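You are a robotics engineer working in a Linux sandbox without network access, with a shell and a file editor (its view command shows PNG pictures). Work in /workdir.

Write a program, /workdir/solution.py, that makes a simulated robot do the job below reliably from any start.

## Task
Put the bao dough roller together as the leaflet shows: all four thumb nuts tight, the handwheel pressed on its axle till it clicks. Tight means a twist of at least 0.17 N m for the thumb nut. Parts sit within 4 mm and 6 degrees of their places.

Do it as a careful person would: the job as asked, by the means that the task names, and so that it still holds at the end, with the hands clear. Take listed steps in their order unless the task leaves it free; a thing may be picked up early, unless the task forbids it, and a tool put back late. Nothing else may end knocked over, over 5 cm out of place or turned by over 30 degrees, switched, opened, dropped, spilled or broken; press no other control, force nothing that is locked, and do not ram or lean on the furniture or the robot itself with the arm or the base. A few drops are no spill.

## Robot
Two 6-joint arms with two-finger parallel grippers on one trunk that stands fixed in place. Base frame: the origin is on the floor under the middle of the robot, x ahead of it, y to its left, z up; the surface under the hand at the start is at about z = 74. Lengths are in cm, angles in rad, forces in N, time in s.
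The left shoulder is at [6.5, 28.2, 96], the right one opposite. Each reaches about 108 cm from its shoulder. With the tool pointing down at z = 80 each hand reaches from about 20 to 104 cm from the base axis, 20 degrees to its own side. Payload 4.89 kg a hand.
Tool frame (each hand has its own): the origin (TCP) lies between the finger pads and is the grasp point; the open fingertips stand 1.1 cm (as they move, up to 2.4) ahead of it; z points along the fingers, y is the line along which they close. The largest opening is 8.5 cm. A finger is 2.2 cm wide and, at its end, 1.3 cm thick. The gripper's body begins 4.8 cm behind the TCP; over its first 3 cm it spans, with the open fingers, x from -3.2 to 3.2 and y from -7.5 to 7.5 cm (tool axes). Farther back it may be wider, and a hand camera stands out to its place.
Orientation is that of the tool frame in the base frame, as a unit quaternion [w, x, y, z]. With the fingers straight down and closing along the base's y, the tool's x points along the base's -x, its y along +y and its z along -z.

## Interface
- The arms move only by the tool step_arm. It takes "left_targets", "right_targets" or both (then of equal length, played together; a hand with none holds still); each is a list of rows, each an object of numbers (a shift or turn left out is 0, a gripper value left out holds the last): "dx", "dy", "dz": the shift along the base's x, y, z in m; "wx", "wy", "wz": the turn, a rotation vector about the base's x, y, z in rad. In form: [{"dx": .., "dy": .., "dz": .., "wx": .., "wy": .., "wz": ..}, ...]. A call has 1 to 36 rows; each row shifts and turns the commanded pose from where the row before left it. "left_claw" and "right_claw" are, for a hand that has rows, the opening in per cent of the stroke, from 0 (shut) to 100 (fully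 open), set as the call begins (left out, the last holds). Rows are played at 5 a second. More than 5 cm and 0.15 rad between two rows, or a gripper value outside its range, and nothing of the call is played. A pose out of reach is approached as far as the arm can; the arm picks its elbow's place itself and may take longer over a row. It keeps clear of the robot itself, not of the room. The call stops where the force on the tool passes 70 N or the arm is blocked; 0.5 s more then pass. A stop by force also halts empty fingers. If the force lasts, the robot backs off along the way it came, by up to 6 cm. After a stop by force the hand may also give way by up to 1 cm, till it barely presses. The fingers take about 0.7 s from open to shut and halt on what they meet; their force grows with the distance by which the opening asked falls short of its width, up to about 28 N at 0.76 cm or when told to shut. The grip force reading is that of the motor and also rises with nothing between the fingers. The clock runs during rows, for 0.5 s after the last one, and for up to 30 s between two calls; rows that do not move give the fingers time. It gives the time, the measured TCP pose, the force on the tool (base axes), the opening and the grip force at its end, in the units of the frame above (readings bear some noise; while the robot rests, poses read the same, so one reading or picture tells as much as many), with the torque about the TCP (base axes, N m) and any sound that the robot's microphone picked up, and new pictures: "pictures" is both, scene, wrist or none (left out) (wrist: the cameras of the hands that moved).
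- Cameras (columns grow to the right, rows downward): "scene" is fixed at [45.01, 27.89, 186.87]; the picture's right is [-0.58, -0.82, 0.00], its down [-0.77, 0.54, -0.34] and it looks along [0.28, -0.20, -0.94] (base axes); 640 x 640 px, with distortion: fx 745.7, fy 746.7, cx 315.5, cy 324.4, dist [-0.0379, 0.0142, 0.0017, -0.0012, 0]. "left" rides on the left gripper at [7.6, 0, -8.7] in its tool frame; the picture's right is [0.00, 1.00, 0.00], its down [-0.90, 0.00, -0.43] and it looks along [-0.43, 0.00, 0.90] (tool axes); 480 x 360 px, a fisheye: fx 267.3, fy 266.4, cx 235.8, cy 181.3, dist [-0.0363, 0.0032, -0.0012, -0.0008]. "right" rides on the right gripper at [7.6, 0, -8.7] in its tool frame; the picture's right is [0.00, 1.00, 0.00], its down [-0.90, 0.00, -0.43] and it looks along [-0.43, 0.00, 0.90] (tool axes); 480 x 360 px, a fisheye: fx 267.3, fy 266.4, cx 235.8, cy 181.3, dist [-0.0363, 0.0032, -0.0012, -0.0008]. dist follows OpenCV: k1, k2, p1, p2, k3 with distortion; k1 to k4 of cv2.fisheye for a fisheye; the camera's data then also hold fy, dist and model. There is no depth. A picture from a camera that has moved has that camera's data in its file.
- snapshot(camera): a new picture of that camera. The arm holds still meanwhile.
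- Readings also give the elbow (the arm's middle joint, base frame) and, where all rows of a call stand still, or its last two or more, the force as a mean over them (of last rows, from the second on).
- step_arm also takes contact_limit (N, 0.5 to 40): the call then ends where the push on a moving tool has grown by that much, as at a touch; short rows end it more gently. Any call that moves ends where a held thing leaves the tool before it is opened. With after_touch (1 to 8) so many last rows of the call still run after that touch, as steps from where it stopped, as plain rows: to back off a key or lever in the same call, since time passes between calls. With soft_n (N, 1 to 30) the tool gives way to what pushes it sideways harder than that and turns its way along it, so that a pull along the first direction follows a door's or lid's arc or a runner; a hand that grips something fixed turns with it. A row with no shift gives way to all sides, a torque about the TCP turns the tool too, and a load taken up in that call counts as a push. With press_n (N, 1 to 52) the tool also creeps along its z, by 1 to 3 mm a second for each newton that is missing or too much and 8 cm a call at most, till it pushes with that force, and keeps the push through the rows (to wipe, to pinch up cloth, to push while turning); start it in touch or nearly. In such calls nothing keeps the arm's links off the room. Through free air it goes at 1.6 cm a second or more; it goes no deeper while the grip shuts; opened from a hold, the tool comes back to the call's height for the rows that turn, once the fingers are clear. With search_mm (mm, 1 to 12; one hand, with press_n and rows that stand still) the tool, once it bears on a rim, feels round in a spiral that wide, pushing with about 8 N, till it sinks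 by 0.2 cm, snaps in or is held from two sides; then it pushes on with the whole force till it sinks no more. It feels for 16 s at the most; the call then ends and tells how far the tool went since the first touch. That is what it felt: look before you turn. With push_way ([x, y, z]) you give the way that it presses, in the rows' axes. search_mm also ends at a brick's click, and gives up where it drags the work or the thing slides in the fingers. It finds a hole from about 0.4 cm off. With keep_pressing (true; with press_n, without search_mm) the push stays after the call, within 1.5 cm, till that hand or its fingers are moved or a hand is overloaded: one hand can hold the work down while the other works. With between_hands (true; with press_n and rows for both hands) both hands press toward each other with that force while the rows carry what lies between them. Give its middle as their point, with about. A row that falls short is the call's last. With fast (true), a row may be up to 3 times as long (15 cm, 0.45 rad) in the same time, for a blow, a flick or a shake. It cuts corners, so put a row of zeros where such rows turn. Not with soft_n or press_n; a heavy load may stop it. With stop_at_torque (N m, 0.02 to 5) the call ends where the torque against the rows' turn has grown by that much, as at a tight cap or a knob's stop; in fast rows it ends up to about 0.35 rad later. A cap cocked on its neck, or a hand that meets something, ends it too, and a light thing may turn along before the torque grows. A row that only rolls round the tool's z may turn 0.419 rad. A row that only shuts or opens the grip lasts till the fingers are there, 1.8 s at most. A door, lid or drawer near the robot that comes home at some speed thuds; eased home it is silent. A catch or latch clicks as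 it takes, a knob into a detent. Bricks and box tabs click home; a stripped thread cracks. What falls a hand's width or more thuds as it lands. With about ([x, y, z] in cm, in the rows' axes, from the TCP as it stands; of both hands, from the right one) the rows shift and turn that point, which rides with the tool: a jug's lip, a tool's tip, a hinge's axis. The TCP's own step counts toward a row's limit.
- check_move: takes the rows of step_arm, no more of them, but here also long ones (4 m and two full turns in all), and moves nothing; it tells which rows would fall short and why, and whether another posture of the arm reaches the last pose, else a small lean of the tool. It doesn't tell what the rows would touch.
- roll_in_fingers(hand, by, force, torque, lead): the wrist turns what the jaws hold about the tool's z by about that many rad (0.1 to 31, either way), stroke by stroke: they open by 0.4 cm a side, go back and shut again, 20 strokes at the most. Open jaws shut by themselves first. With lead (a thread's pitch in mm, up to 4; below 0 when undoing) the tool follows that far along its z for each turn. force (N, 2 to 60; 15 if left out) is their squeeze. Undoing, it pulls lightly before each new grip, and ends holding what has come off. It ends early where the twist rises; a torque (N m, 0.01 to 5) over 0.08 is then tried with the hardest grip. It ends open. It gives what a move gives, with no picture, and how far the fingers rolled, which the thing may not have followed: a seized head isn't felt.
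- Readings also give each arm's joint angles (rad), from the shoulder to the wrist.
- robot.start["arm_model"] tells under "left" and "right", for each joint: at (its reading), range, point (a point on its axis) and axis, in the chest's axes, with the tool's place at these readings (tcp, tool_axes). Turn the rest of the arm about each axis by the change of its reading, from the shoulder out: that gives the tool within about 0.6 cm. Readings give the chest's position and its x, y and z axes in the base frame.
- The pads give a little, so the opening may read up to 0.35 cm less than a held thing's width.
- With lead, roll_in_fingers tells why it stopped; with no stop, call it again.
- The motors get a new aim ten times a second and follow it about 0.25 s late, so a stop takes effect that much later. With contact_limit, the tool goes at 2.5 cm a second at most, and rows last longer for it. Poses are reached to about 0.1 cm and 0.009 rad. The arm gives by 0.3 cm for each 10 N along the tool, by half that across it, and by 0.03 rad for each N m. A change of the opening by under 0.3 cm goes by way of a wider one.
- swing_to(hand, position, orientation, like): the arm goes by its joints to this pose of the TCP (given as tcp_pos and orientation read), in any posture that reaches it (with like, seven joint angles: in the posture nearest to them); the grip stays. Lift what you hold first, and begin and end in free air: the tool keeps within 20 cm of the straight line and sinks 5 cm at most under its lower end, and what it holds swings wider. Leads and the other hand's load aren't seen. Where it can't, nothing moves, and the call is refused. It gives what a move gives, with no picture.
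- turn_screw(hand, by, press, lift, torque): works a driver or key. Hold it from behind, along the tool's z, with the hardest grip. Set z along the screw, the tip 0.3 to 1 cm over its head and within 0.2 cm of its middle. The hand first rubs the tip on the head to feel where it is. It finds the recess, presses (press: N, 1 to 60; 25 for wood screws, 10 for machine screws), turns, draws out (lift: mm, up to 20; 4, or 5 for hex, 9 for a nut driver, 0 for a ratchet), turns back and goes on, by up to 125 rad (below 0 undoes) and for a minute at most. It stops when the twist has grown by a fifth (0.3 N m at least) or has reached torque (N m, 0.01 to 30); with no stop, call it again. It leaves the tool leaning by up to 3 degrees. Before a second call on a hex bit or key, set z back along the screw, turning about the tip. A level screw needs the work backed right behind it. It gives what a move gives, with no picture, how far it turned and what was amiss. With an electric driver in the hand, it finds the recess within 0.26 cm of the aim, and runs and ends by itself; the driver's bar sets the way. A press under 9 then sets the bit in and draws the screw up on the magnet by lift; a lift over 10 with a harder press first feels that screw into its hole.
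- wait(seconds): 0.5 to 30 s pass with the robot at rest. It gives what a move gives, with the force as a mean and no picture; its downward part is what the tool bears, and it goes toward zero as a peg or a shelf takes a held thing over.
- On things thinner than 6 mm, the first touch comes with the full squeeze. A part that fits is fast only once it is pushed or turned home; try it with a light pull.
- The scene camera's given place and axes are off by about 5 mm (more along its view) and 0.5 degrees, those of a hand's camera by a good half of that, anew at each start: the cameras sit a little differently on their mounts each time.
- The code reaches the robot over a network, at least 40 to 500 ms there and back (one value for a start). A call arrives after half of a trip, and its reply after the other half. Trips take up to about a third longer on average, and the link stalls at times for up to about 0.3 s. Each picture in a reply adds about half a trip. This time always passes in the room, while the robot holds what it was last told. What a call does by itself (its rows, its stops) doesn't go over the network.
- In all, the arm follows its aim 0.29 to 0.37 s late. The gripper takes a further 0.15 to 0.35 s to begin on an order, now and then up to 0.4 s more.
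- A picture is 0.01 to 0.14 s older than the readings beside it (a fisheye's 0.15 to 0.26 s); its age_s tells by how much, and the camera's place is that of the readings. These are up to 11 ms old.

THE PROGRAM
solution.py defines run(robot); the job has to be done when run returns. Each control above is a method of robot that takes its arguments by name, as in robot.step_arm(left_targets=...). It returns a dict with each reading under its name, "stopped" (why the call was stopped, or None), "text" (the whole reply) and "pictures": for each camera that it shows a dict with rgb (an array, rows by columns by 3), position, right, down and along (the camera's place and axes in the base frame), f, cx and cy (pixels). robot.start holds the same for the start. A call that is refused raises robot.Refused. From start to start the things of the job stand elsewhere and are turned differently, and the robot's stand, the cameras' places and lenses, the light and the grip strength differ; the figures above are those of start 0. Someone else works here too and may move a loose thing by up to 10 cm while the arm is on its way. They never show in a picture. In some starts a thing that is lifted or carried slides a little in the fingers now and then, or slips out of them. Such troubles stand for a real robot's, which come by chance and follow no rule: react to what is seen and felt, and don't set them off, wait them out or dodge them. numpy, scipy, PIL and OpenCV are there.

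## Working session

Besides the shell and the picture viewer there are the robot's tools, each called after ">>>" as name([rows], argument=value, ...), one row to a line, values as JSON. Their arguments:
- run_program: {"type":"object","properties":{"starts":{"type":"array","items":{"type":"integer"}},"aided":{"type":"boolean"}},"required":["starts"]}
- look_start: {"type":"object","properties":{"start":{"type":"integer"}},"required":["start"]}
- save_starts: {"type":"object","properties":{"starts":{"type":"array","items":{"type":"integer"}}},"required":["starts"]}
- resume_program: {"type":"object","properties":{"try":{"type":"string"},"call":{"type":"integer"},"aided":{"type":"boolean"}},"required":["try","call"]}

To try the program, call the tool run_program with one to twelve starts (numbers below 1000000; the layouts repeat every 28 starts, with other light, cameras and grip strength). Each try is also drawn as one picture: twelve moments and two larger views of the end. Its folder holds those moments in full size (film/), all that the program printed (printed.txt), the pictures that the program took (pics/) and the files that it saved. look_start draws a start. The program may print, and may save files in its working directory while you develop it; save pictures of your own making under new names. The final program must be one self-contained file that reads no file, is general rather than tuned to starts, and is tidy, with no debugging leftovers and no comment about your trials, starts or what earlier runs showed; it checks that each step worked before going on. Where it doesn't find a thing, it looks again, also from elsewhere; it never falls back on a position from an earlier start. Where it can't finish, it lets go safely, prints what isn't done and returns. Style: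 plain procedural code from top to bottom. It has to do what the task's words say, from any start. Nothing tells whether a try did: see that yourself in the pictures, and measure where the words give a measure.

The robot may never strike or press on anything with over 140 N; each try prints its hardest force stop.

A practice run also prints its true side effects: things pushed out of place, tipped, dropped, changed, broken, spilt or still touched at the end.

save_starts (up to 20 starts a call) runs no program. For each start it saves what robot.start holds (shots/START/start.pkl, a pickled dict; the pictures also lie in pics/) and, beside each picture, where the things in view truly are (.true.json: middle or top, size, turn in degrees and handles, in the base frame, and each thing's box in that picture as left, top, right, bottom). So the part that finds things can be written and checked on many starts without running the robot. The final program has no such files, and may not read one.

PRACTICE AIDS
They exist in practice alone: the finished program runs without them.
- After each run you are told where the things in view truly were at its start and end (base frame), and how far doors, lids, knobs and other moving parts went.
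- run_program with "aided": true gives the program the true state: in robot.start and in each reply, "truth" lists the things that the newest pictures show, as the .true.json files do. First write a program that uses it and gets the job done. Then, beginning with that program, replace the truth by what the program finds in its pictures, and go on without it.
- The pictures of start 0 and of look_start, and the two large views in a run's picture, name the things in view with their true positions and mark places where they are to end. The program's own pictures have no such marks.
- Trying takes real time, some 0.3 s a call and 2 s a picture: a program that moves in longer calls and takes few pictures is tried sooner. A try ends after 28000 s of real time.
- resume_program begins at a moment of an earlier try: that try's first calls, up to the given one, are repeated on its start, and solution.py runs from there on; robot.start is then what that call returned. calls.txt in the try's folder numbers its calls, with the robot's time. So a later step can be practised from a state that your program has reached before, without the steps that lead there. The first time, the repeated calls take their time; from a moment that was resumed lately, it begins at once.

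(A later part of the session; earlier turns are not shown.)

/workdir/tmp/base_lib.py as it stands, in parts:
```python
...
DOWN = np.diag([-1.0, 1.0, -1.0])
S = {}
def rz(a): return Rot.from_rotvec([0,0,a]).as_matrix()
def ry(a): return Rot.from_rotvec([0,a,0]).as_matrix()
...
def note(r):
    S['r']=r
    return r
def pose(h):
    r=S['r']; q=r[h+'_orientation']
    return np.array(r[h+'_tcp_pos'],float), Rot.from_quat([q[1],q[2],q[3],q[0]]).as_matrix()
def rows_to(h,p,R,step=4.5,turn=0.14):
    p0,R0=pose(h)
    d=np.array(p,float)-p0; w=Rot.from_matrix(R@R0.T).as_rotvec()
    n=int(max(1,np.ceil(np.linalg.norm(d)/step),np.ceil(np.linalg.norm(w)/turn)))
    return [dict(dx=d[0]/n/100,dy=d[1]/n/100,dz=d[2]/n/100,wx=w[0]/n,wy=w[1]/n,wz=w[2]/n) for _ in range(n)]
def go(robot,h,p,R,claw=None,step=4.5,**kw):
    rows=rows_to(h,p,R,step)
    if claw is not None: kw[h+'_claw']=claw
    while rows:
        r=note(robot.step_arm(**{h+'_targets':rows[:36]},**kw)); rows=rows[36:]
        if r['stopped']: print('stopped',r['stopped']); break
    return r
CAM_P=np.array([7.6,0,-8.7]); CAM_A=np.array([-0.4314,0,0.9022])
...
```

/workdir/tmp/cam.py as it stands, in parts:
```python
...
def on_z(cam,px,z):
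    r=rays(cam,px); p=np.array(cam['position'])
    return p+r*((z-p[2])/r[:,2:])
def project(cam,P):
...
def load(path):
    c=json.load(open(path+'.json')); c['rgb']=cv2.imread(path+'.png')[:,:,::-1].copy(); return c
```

View /workdir/tmp/a.png

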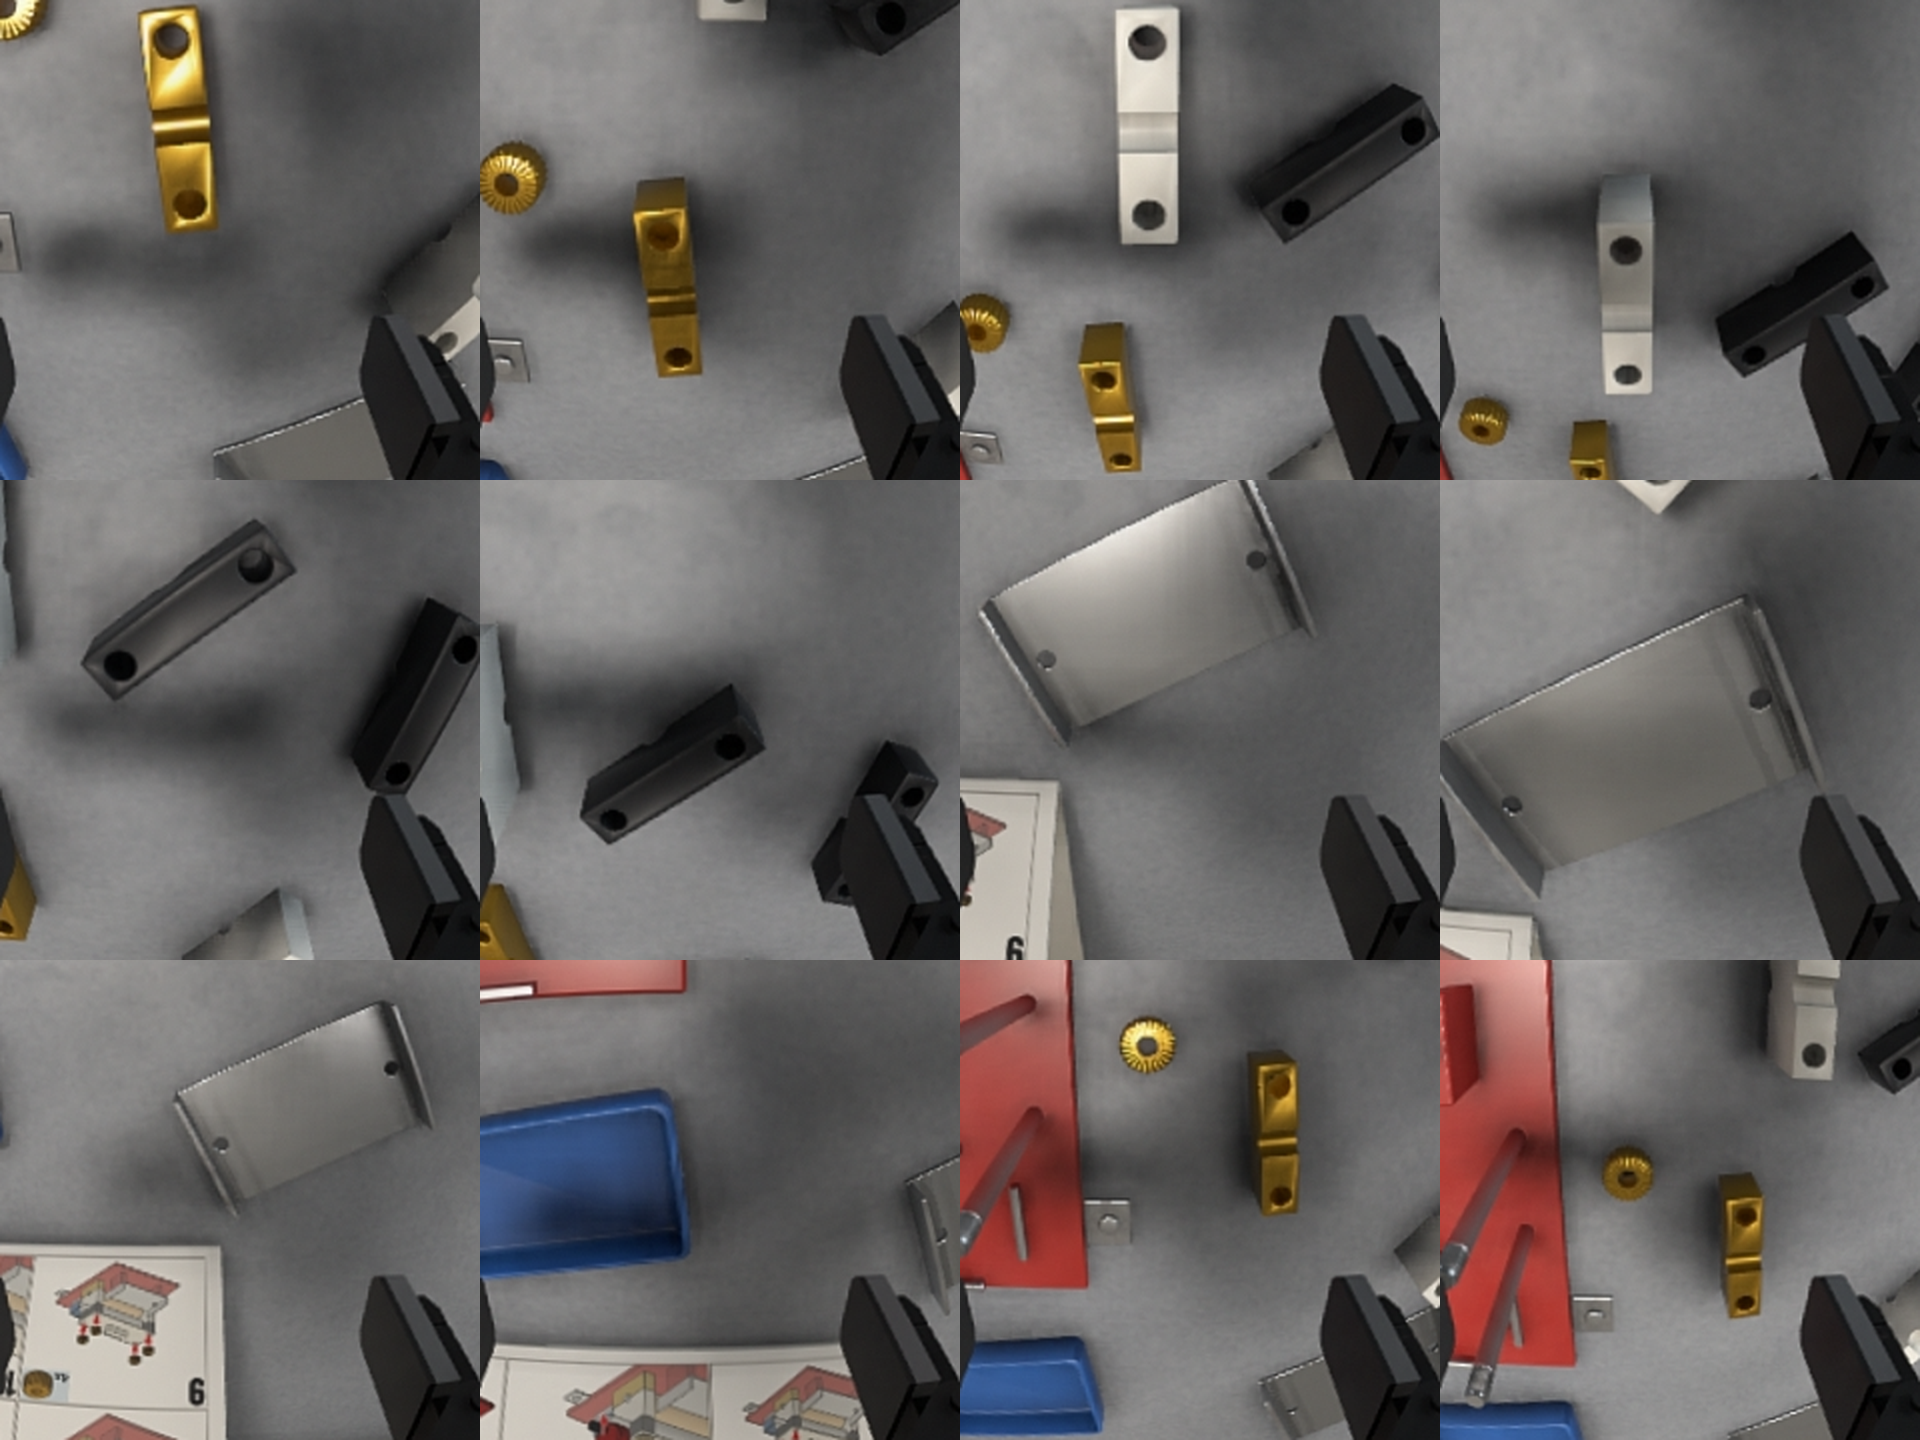

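View /workdir/tmp/b.png

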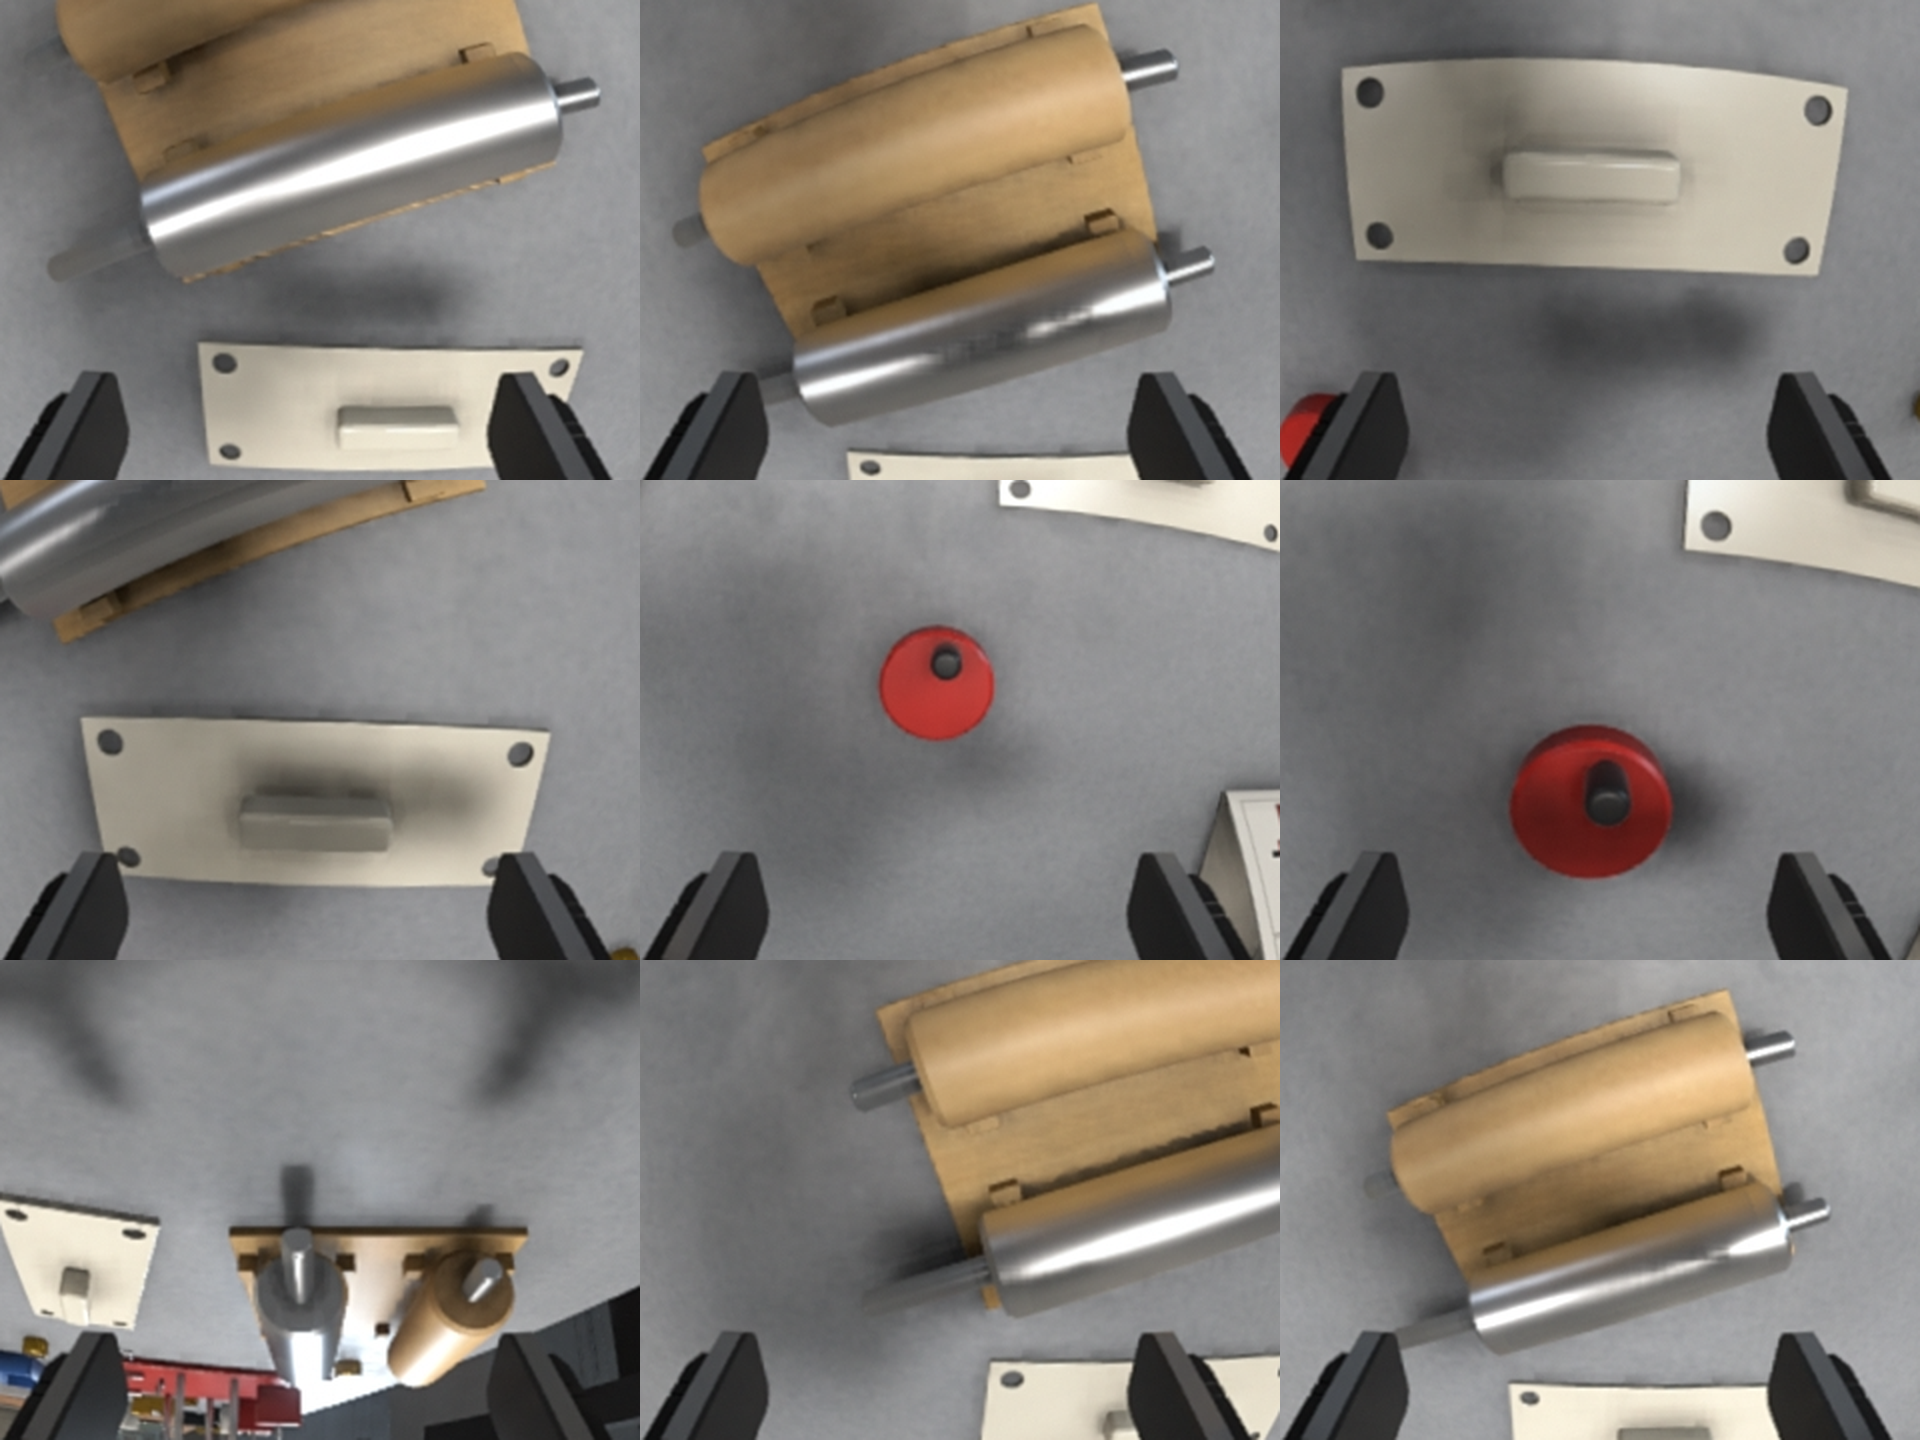

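```bash
cd /workdir
python3 - <<'EOF'
import json,pickle,numpy as np
from collections import defaultdict
D=defaultdict(list)
for s in range(28):
    d=json.load(open(f'shots/{s}/pics/000_scene.true.json'))
    if len(d['things'])!=16: print(s,len(d['things']))
    for t in d['things']:
        x,y,z=t['centre']
        D[t['name']].append((x,y,t['foot_top_z'][0],min(np.hypot(x-6,y-42),np.hypot(x-6,y+42)),t['yaw'],*t['size']))
    st=pickle.load(open(f'shots/{s}/start.pkl','rb'))
    if s<6: print(s,[ (round(st['pictures'][h]['f']),st['pictures'][h]['cx'],st['pictures'][h]['cy'],st['pictures'][h]['dist'],st['pictures'][h]['rgb'].shape) for h in ('left','right')], st['arm_model']['left']['point'][0])
np.set_printoptions(precision=1,suppress=True,linewidth=200)
for n,v in D.items():
    v=np.array(v); print(n,v.min(0),v.max(0),'far',(v[:,3]>92).sum(),len(v))
EOF
python3 -c "
from PIL import Image
M=Image.new('RGB',(1920,1440))
for i in range(28):
    M.paste(Image.open(f'shots/{i}/pics/000_right.png').resize((384,240)),((i%5)*384,(i//5)*240))
M.save('tmp/a.png')
"
```

```text
0 [(267, 235.8, 181.3, array([-0.0363,  0.0032, -0.0012, -0.0008]), (360, 480, 3)), (267, 235.8, 181.3, array([-0.0363,  0.0032, -0.0012, -0.0008]), (360, 480, 3))] [6.0, 42.0, 0.0]
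1 [(267, 235.8, 181.3, array([-0.0363,  0.0032, -0.0012, -0.0008]), (360, 480, 3)), (267, 235.8, 181.3, array([-0.0363,  0.0032, -0.0012, -0.0008]), (360, 480, 3))] [6.0, 42.0, 0.0]
2 [(267, 235.8, 181.3, array([-0.0363,  0.0032, -0.0012, -0.0008]), (360, 480, 3)), (267, 235.8, 181.3, array([-0.0363,  0.0032, -0.0012, -0.0008]), (360, 480, 3))] [6.0, 42.0, 0.0]
3 [(267, 235.8, 181.3, array([-0.0363,  0.0032, -0.0012, -0.0008]), (360, 480, 3)), (267, 235.8, 181.3, array([-0.0363,  0.0032, -0.0012, -0.0008]), (360, 480, 3))] [6.0, 42.0, 0.0]
4 [(267, 235.8, 181.3, array([-0.0363,  0.0032, -0.0012, -0.0008]), (360, 480, 3)), (267, 235.8, 181.3, array([-0.0363,  0.0032, -0.0012, -0.0008]), (360, 480, 3))] [6.0, 42.0, 0.0]
5 [(267, 235.8, 181.3, array([-0.0363,  0.0032, -0.0012, -0.0008]), (360, 480, 3)), (267, 235.8, 181.3, array([-0.0363,  0.0032, -0.0012, -0.0008]), (360, 480, 3))] [6.0, 42.0, 0.0]
brass block [  58.1  -21.4   74.    55.2 -161.     1.6    6.6    2.6] [ 95.5  44.2  74.   95.6 174.    1.6   6.6   2.6] far 4 56
white block [  57.5   -3.5   74.    55.3 -176.     1.6    6.6    4. ] [ 96.8  46.   74.   96.  176.    1.6   6.6   4. ] far 3 56
black block [  58.9   -5.6   74.    55.9 -176.     1.6    6.6    2.4] [ 99.   50.5  74.   97.6 177.    1.6   6.6   2.4] far 2 56
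wooden roller [ 60.1 -36.2  74.3  55.3 -24.    3.6   3.6  16.4] [ 70.  -10.8  74.3  69.3  20.    3.6   3.6  16.4] far 0 28
steel roller [ 66.5 -38.8  74.3  61.6 -24.    3.6   3.6  18.8] [ 76.4 -12.6  74.3  73.3  20.    3.6   3.6  18.8] far 0 28
finger guard [  75.1  -38.8   74.    71.6 -115.    16.     6.6    2. ] [107.  -15.   74.  101.1 171.   16.    6.6   2. ] far 1 28
feed shelf [  76.9   15.5   74.    71.  -179.    12.     7.2    2. ] [ 99.6  45.9  74.   94.  171.   12.    7.2   2. ] far 2 28
dough tray [  81.2  -10.2   74.    75.6 -177.    11.     6.6    2.2] [102.1  34.6  74.  101.3 170.   11.    6.6   2.2] far 22 28
thumb nut [  58.2  -38.9   74.    60.7 -176.     2.2    2.1    1.4] [105.2  34.6  74.  100.1 175.    2.2   2.1   1.4] far 28 112
handwheel [  79.4  -50.7   74.    75.6 -166.     5.6    5.6    4.2] [105.3   1.4  74.  101.1 180.    5.6   5.6   4.2] far 11 28
```

View /workdir/tmp/a.png

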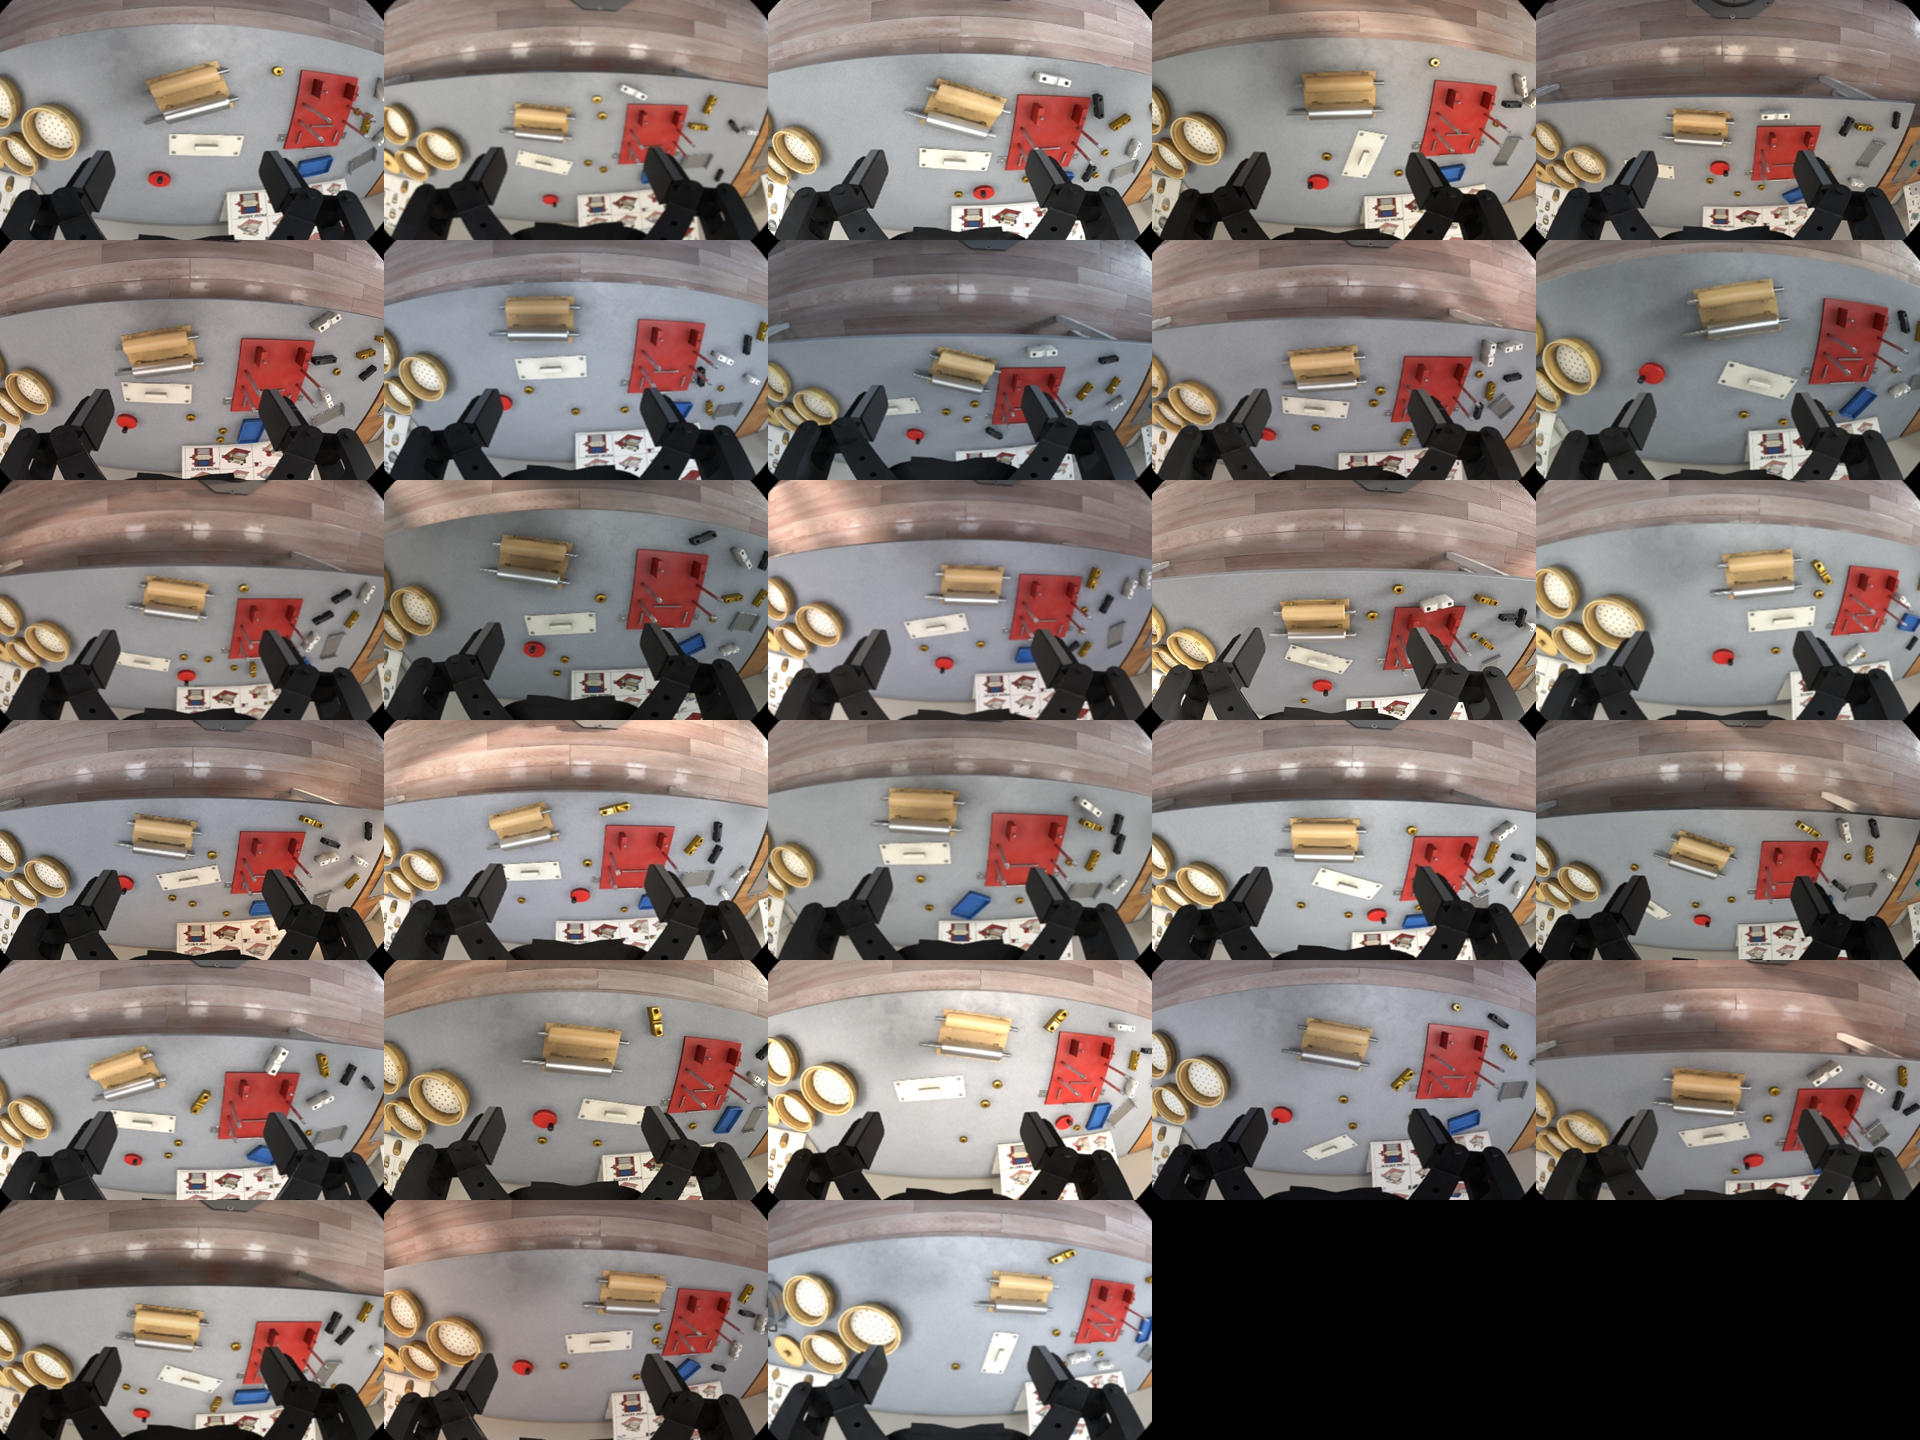

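```bash
cd /workdir; cat /workdir/tmp/base_lib.py > /workdir/solution.py; cat >> /workdir/solution.py <<'EOF'
def run(robot):
    np.set_printoptions(precision=3,suppress=True,linewidth=200)
    note(robot.start)
    h='right'
    def err(p,R):
        p0,R0=pose(h); return np.r_[p0-p, Rot.from_matrix(R0@R.T).as_rotvec()]
    def still(n=1,**kw): return note(robot.step_arm(**{h+'_targets':[{}]*n},**kw))
    for p,R in (([70,-45,90],DOWN),([85,-42,84],rz(1.0)@DOWN),([60,-42,82],rz(-.7)@DOWN)):
        go(robot,h,p,R); print('move',err(p,R))
        still(); print(' still',err(p,R))
        still(3); print(' still',err(p,R))
        note(robot.wait(seconds=1)); print(' wait',err(p,R))
        for i in range(3):
            go(robot,h,p,R); print(' corr',err(p,R))
    p=np.array([60,-42,82.])
    for i in range(5):
        note(robot.step_arm(right_targets=[dict(dx=0.0003)])); print('tiny',err(p,R))
    go(robot,h,[58,-45,80],DOWN)
    for claw in (100,80,65,45,28,15,0):
        r=still(1,right_claw=claw)
        g=r['right_finger_gap']
        r=go(robot,h,[58,-45,74.5],DOWN,step=0.2,contact_limit=3)
        print(claw,g,r['right_finger_gap'],r['right_tcp_pos'],r['right_force'],r['right_gripper_force'],r['t'])
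        r=still(3); print('   ',r['right_tcp_pos'],r['right_force'])
        go(robot,h,[58,-45,78],DOWN)
    # view of the gripper by the other hand
    go(robot,h,[65,-20,100],DOWN,claw=100)
    go(robot,'left',[65,18,104],DOWN)
    R=rz(-1.571)@ry(-1.1)@DOWN
    go(robot,'left',[65,10,108],R)
    for claw,yaw in ((100,0),(100,1.571),(45,1.571),(19,1.571),(19,0)):
        go(robot,h,[65,-20,100],rz(yaw)@DOWN,claw=claw); still(4)
        robot.snapshot(camera='left')
        print(pose(h)[0],S['r']['right_finger_gap'])
    go(robot,'left',[65,18,104],DOWN)
EOF
```

```text
(no output)
```

>>> run_program(starts=[0])

```text
start 0: the program ran to its end; ended at 110 s after 74 calls; force stops 0; side effects: none; picture: runs/007_start0/film.png
truly, at the start (base frame, cm): brass block middle [65.8, 44.2, 75.3], turned 128.0 degrees; brass block middle [77.6, 19.2, 75.3], turned -84.0 degrees; white block middle [65.4, 20.6, 76.0], turned 90.0 degrees; white block middle [82.6, 29.7, 76.0], turned -131.0 degrees; black block middle [66.9, 27.2, 75.2], turned -143.0 degrees; black block middle [70.0, 35.2, 75.2], turned -110.0 degrees; wooden roller middle [67.2, -30.1, 76.3], turned 19.0 degrees; steel roller middle [73.8, -29.0, 76.3], turned 19.0 degrees; finger guard middle [84.4, -25.5, 75.0], turned 88.0 degrees; feed shelf middle [94.3, 27.4, 75.0], turned 116.0 degrees; dough tray middle [93.7, 5.2, 75.1], turned -82.0 degrees; thumb nut middle [73.9, 13.9, 74.7], turned -1.0 degrees; thumb nut middle [89.5, -8.2, 74.7], turned -56.0 degrees; thumb nut middle [64.4, -12.3, 74.7], turned 0.0 degrees; thumb nut middle [94.3, -9.8, 74.7], turned 175.0 degrees; handwheel middle [96.3, -36.5, 76.1], turned 164.0 degrees
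truly, at the end (base frame, cm): brass block middle [65.8, 44.2, 75.3], turned 128.0 degrees; brass block middle [77.6, 19.2, 75.3], turned -84.0 degrees; white block middle [65.4, 20.6, 76.0], turned 90.0 degrees; white block middle [82.6, 29.7, 76.0], turned -131.0 degrees; black block middle [66.9, 27.2, 75.2], turned -143.0 degrees; black block middle [70.0, 35.2, 75.2], turned -110.0 degrees; wooden roller middle [67.2, -30.1, 76.3], turned 19.0 degrees; steel roller middle [73.8, -29.0, 76.3], turned 19.0 degrees; finger guard middle [84.4, -25.5, 75.0], turned 88.0 degrees; feed shelf middle [94.3, 27.4, 75.0], turned 116.0 degrees; dough tray middle [93.7, 5.2, 75.1], turned -82.0 degrees; thumb nut middle [73.9, 13.9, 74.7], turned -1.0 degrees; thumb nut middle [89.5, -8.2, 74.7], turned -56.0 degrees; thumb nut middle [64.4, -12.3, 74.7], turned 0.0 degrees; thumb nut middle [94.3, -9.8, 74.7], turned 175.0 degrees; handwheel middle [96.3, -36.5, 76.1], turned 164.0 degrees
1  -0.01  -0.003  0.003  0.002]
 corr [ 0.05  -0.01   0.     0.006 -0.002  0.002]
 corr [-0.03   0.06   0.01  -0.003  0.003 -0.005]
 corr [ 0.     0.03   0.01   0.005 -0.004  0.004]
tiny [ 0.04   0.02   0.01   0.005 -0.004  0.004]
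tiny [ 0.04   0.02   0.01   0.005 -0.004  0.004]
tiny [ 0.15  -0.04   0.01   0.005 -0.004  0.004]
tiny [ 0.14  -0.04   0.01   0.005 -0.004  0.004]
tiny [ 0.14  -0.04   0.01   0.005 -0.004  0.004]
stopped stopped in row 27 (right hand): the force on the tool changed by as much as was asked; the commanded pose now lies on the row's line, as far along as the tool got
100 8.52 8.52 [58.05, -44.99, 75.08] [0.4, -0.5, 0.9] 0.0 39.8
    [58.01, -44.97, 75.1] [-0.4, 0.9, 0.4]
stopped stopped in row 14 (right hand): the force on the tool changed by as much as was asked; the commanded pose now lies on the row's line, as far along as the tool got
80 6.83 6.83 [58.01, -44.97, 75.67] [1.0, 0.5, 0.1] 0.2 47.1
    [58.01, -44.98, 75.68] [0.0, 1.0, 0.8]
stopped stopped in row 13 (right hand): the force on the tool changed by as much as was asked; the commanded pose now lies on the row's line, as far along as the tool got
65 5.52 5.52 [57.98, -45.04, 76.02] [-0.4, -0.2, 0.2] 0.1 53.7
    [57.99, -45.04, 76.02] [-0.9, 1.3, 0.0]
stopped stopped in row 11 (right hand): the force on the tool changed by as much as was asked; the commanded pose now lies on the row's line, as far along as the tool got
45 3.83 3.83 [58.02, -45.02, 76.28] [1.2, 0.2, 0.5] 0.1 60.0
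    [58.02, -45.02, 76.28] [0.3, 0.4, 0.0]
stopped stopped in row 10 (right hand): the force on the tool changed by as much as was asked; the commanded pose now lies on the row's line, as far along as the tool got
28 2.45 2.45 [57.99, -44.98, 76.4] [-0.2, -0.7, 0.4] 0.1 66.2
    [57.99, -44.98, 76.4] [-0.5, 0.0, 1.2]
stopped stopped in row 10 (right hand): the force on the tool changed by as much as was asked; the commanded pose now lies on the row's line, as far along as the tool got
15 1.23 1.23 [57.98, -45.04, 76.43] [0.2, 0.1, 0.1] 0.1 72.4
    [57.98, -45.04, 76.43] [0.1, -0.2, -0.6]
stopped stopped in row 11 (right hand): the force on the tool changed by as much as was asked; the commanded pose now lies on the row's line, as far along as the tool got
0 0.0 0.0 [58.03, -44.98, 76.38] [-0.6, 0.7, 0.6] 20.9 78.6
    [58.03, -44.97, 76.38] [0.1, 0.0, -0.1]
[ 64.93 -20.03  99.98] 8.53
[ 65.04 -20.    99.95] 8.53
[ 65.03 -20.01  99.95] 3.83
[ 64.94 -19.96 100.06] 1.65
[ 65.11 -20.04  99.96] 1.65
```

```bash
cd /workdir; cat runs/007*/printed.txt | head -40; ls runs/007*/pics
```

```text
move [-0.11  -0.04   0.03   0.002  0.002  0.002]
 still [-0.1    0.01   0.03   0.     0.     0.002]
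 still [-0.1    0.01   0.03   0.     0.     0.002]
 wait [-0.1    0.01   0.03   0.     0.     0.002]
 corr [ 0.   -0.05 -0.06  0.    0.    0.  ]
 corr [0.05 0.05 0.06 0.   0.   0.  ]
 corr [0.05 0.04 0.05 0.   0.   0.  ]
move [ 0.02  -0.11  -0.13   0.004  0.002 -0.001]
 still [ 0.02  -0.12  -0.14   0.004  0.    -0.003]
 still [ 0.02  -0.12  -0.14   0.004  0.    -0.003]
 wait [ 0.02  -0.12  -0.14   0.004  0.    -0.003]
 corr [-0.02   0.     0.04  -0.005  0.004  0.006]
 corr [-0.01   0.03   0.05  -0.003 -0.006 -0.003]
 corr [ 0.07  -0.03  -0.07   0.004  0.    -0.003]
move [-0.11  -0.03  -0.02  -0.004  0.001 -0.   ]
 still [-0.09  -0.01  -0.01  -0.003  0.003  0.002]
 still [-0.09  -0.01  -0.01  -0.003  0.003  0.002]
 wait [-0.09  -0.01  -0.01  -0.003  0.003  0.002]
 corr [ 0.05  -0.01   0.     0.006 -0.002  0.002]
 corr [-0.03   0.06   0.01  -0.003  0.003 -0.005]
 corr [ 0.     0.03   0.01   0.005 -0.004  0.004]
tiny [ 0.04   0.02   0.01   0.005 -0.004  0.004]
tiny [ 0.04   0.02   0.01   0.005 -0.004  0.004]
tiny [ 0.15  -0.04   0.01   0.005 -0.004  0.004]
tiny [ 0.14  -0.04   0.01   0.005 -0.004  0.004]
tiny [ 0.14  -0.04   0.01   0.005 -0.004  0.004]
stopped stopped in row 27 (right hand): the force on the tool changed by as much as was asked; the commanded pose now lies on the row's line, as far along as the tool got
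100 8.52 8.52 [58.05, -44.99, 75.08] [0.4, -0.5, 0.9] 0.0 39.8
    [58.01, -44.97, 75.1] [-0.4, 0.9, 0.4]
stopped stopped in row 14 (right hand): the force on the tool changed by as much as was asked; the commanded pose now lies on the row's line, as far along as the tool got
80 6.83 6.83 [58.01, -44.97, 75.67] [1.0, 0.5, 0.1] 0.2 47.1
    [58.01, -44.98, 75.68] [0.0, 1.0, 0.8]
stopped stopped in row 13 (right hand): the force on the tool changed by as much as was asked; the commanded pose now lies on the row's line, as far along as the tool got
65 5.52 5.52 [57.98, -45.04, 76.02] [-0.4, -0.2, 0.2] 0.1 53.7
    [57.99, -45.04, 76.02] [-0.9, 1.3, 0.0]
stopped stopped in row 11 (right hand): the force on the tool changed by as much as was asked; the commanded pose now lies on the row's line, as far along as the tool got
45 3.83 3.83 [58.02, -45.02, 76.28] [1.2, 0.2, 0.5] 0.1 60.0
    [58.02, -45.02, 76.28] [0.3, 0.4, 0.0]
stopped stopped in row 10 (right hand): the force on the tool changed by as much as was asked; the commanded pose now lies on the row's line, as far along as the tool got
28 2.45 2.45 [57.99, -44.98, 76.4] [-0.2, -0.7, 0.4] 0.1 66.2
000_left.json
000_left.png
000_right.json
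000_right.png
000_scene.json
000_scene.png
076_left.json
076_left.png
079_left.json
079_left.png
083_left.json
083_left.png
086_left.json
086_left.png
090_left.json
090_left.png
```

```bash
cd /workdir/tmp; python3 - <<'EOF'
from cam import *
P='../runs/007_start0/pics/'
out=[]
for f,p in (('076_left',[64.93,-20.03,99.98]),('079_left',[65.04,-20,99.95]),('083_left',[65.03,-20.01,99.95]),('086_left',[64.94,-19.96,100.06])):
    c=load(P+f); s=36
    X,Z=np.meshgrid(np.arange(-13*s,13*s)/s,np.arange(16*s,-4*s,-1)/s)
    W=np.stack([p[0]+X,p[1]+0*X+(0 if f=='076_left' else 1.1),p[2]+Z],-1)
    m=project(c,W).astype(np.float32)
    im=cv2.remap(c['rgb'],m[...,0],m[...,1],cv2.INTER_CUBIC)
    im=(255*(im/255.)**0.55).astype(np.uint8)
    for k in range(-12,13,2):
        cv2.line(im,((k+13)*s,0),((k+13)*s,20*s),(0,255,0) if k else (255,0,0),1); cv2.putText(im,str(k),((k+13)*s+2,12),0,0.45,(255,255,0))
    for k in range(-2,16,2):
        cv2.line(im,(0,(16-k)*s),(26*s,(16-k)*s),(0,255,0) if k else (255,0,0),1); cv2.putText(im,str(k),(2,(16-k)*s-2),0,0.45,(255,255,0))
    out.append(im); print(c['position'])
cv2.imwrite('a.png',np.vstack([np.hstack(out[:2]),np.hstack(out[2:])])[:,:,::-1])
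EOF
```

```text
[65.07, 21.11, 105.24]
[65.07, 21.11, 105.24]
[65.07, 21.11, 105.24]
[65.07, 21.11, 105.24]
```

View /workdir/tmp/a.png

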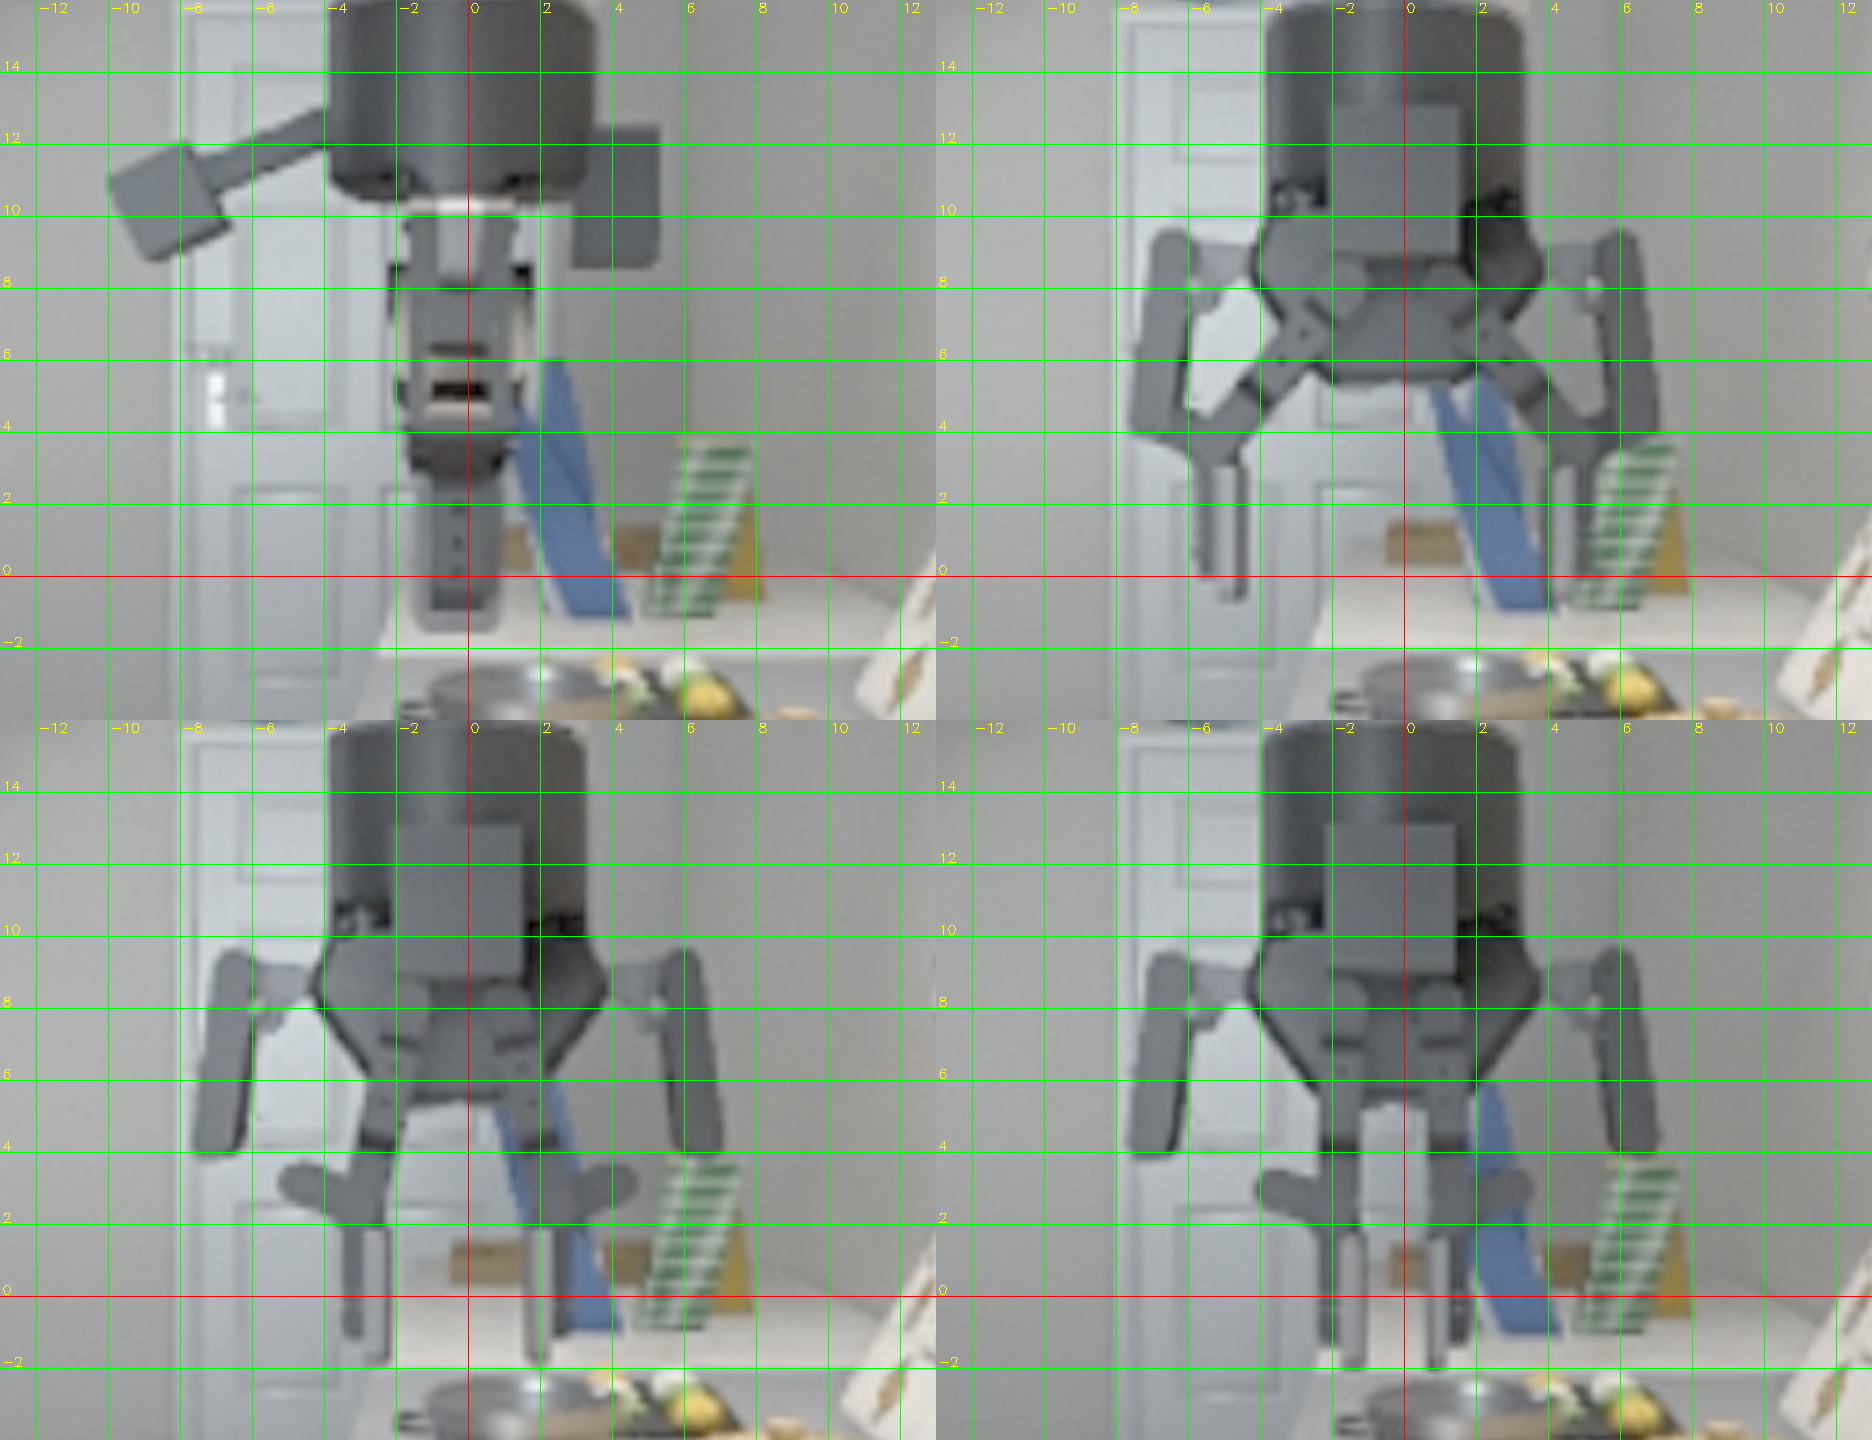

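```bash
cd /workdir
cat /workdir/tmp/base_lib.py > /workdir/solution.py; cat >> /workdir/solution.py <<'EOF'
def run(robot):
    note(robot.start)
    log=[]
    go(robot,'right',[60,-45,105],DOWN)
    for h,sg in (('left',1),('right',-1)):
        go(robot,h,[66,8*sg,100],DOWN)
        for yaw,tilt,d in ((0,0.15,24),(0,-0.25,22),(0.8,0,23),(1.57,0.1,23),(1.57,-0.25,22),(2.3,0.1,23),(1.0,0.2,28),(-0.8,0,23),(-1.57,0.1,23),(-1.57,-0.25,22),(-2.3,0.1,23),(0,0,30)):
            R=rz(yaw)@ry(tilt)@DOWN
            p=np.array([74,1.8,76.])-d*(R@CAM_A)-R@CAM_P
            p[2]=max(p[2],89)
            r=note(robot.step_arm(**{h+'_targets':rows_to(h,p,R)+[{},{}]},pictures='wrist'))
            log.append((h,{k:v for k,v in r.items()}))
            print(h,yaw,tilt,np.round(pose(h)[0]-p,2),r['stopped'])
        go(robot,h,[60,40*sg,105],DOWN)
    pickle.dump(log,open('calib.pkl','wb'))
EOF
```

```text
(no output)
```

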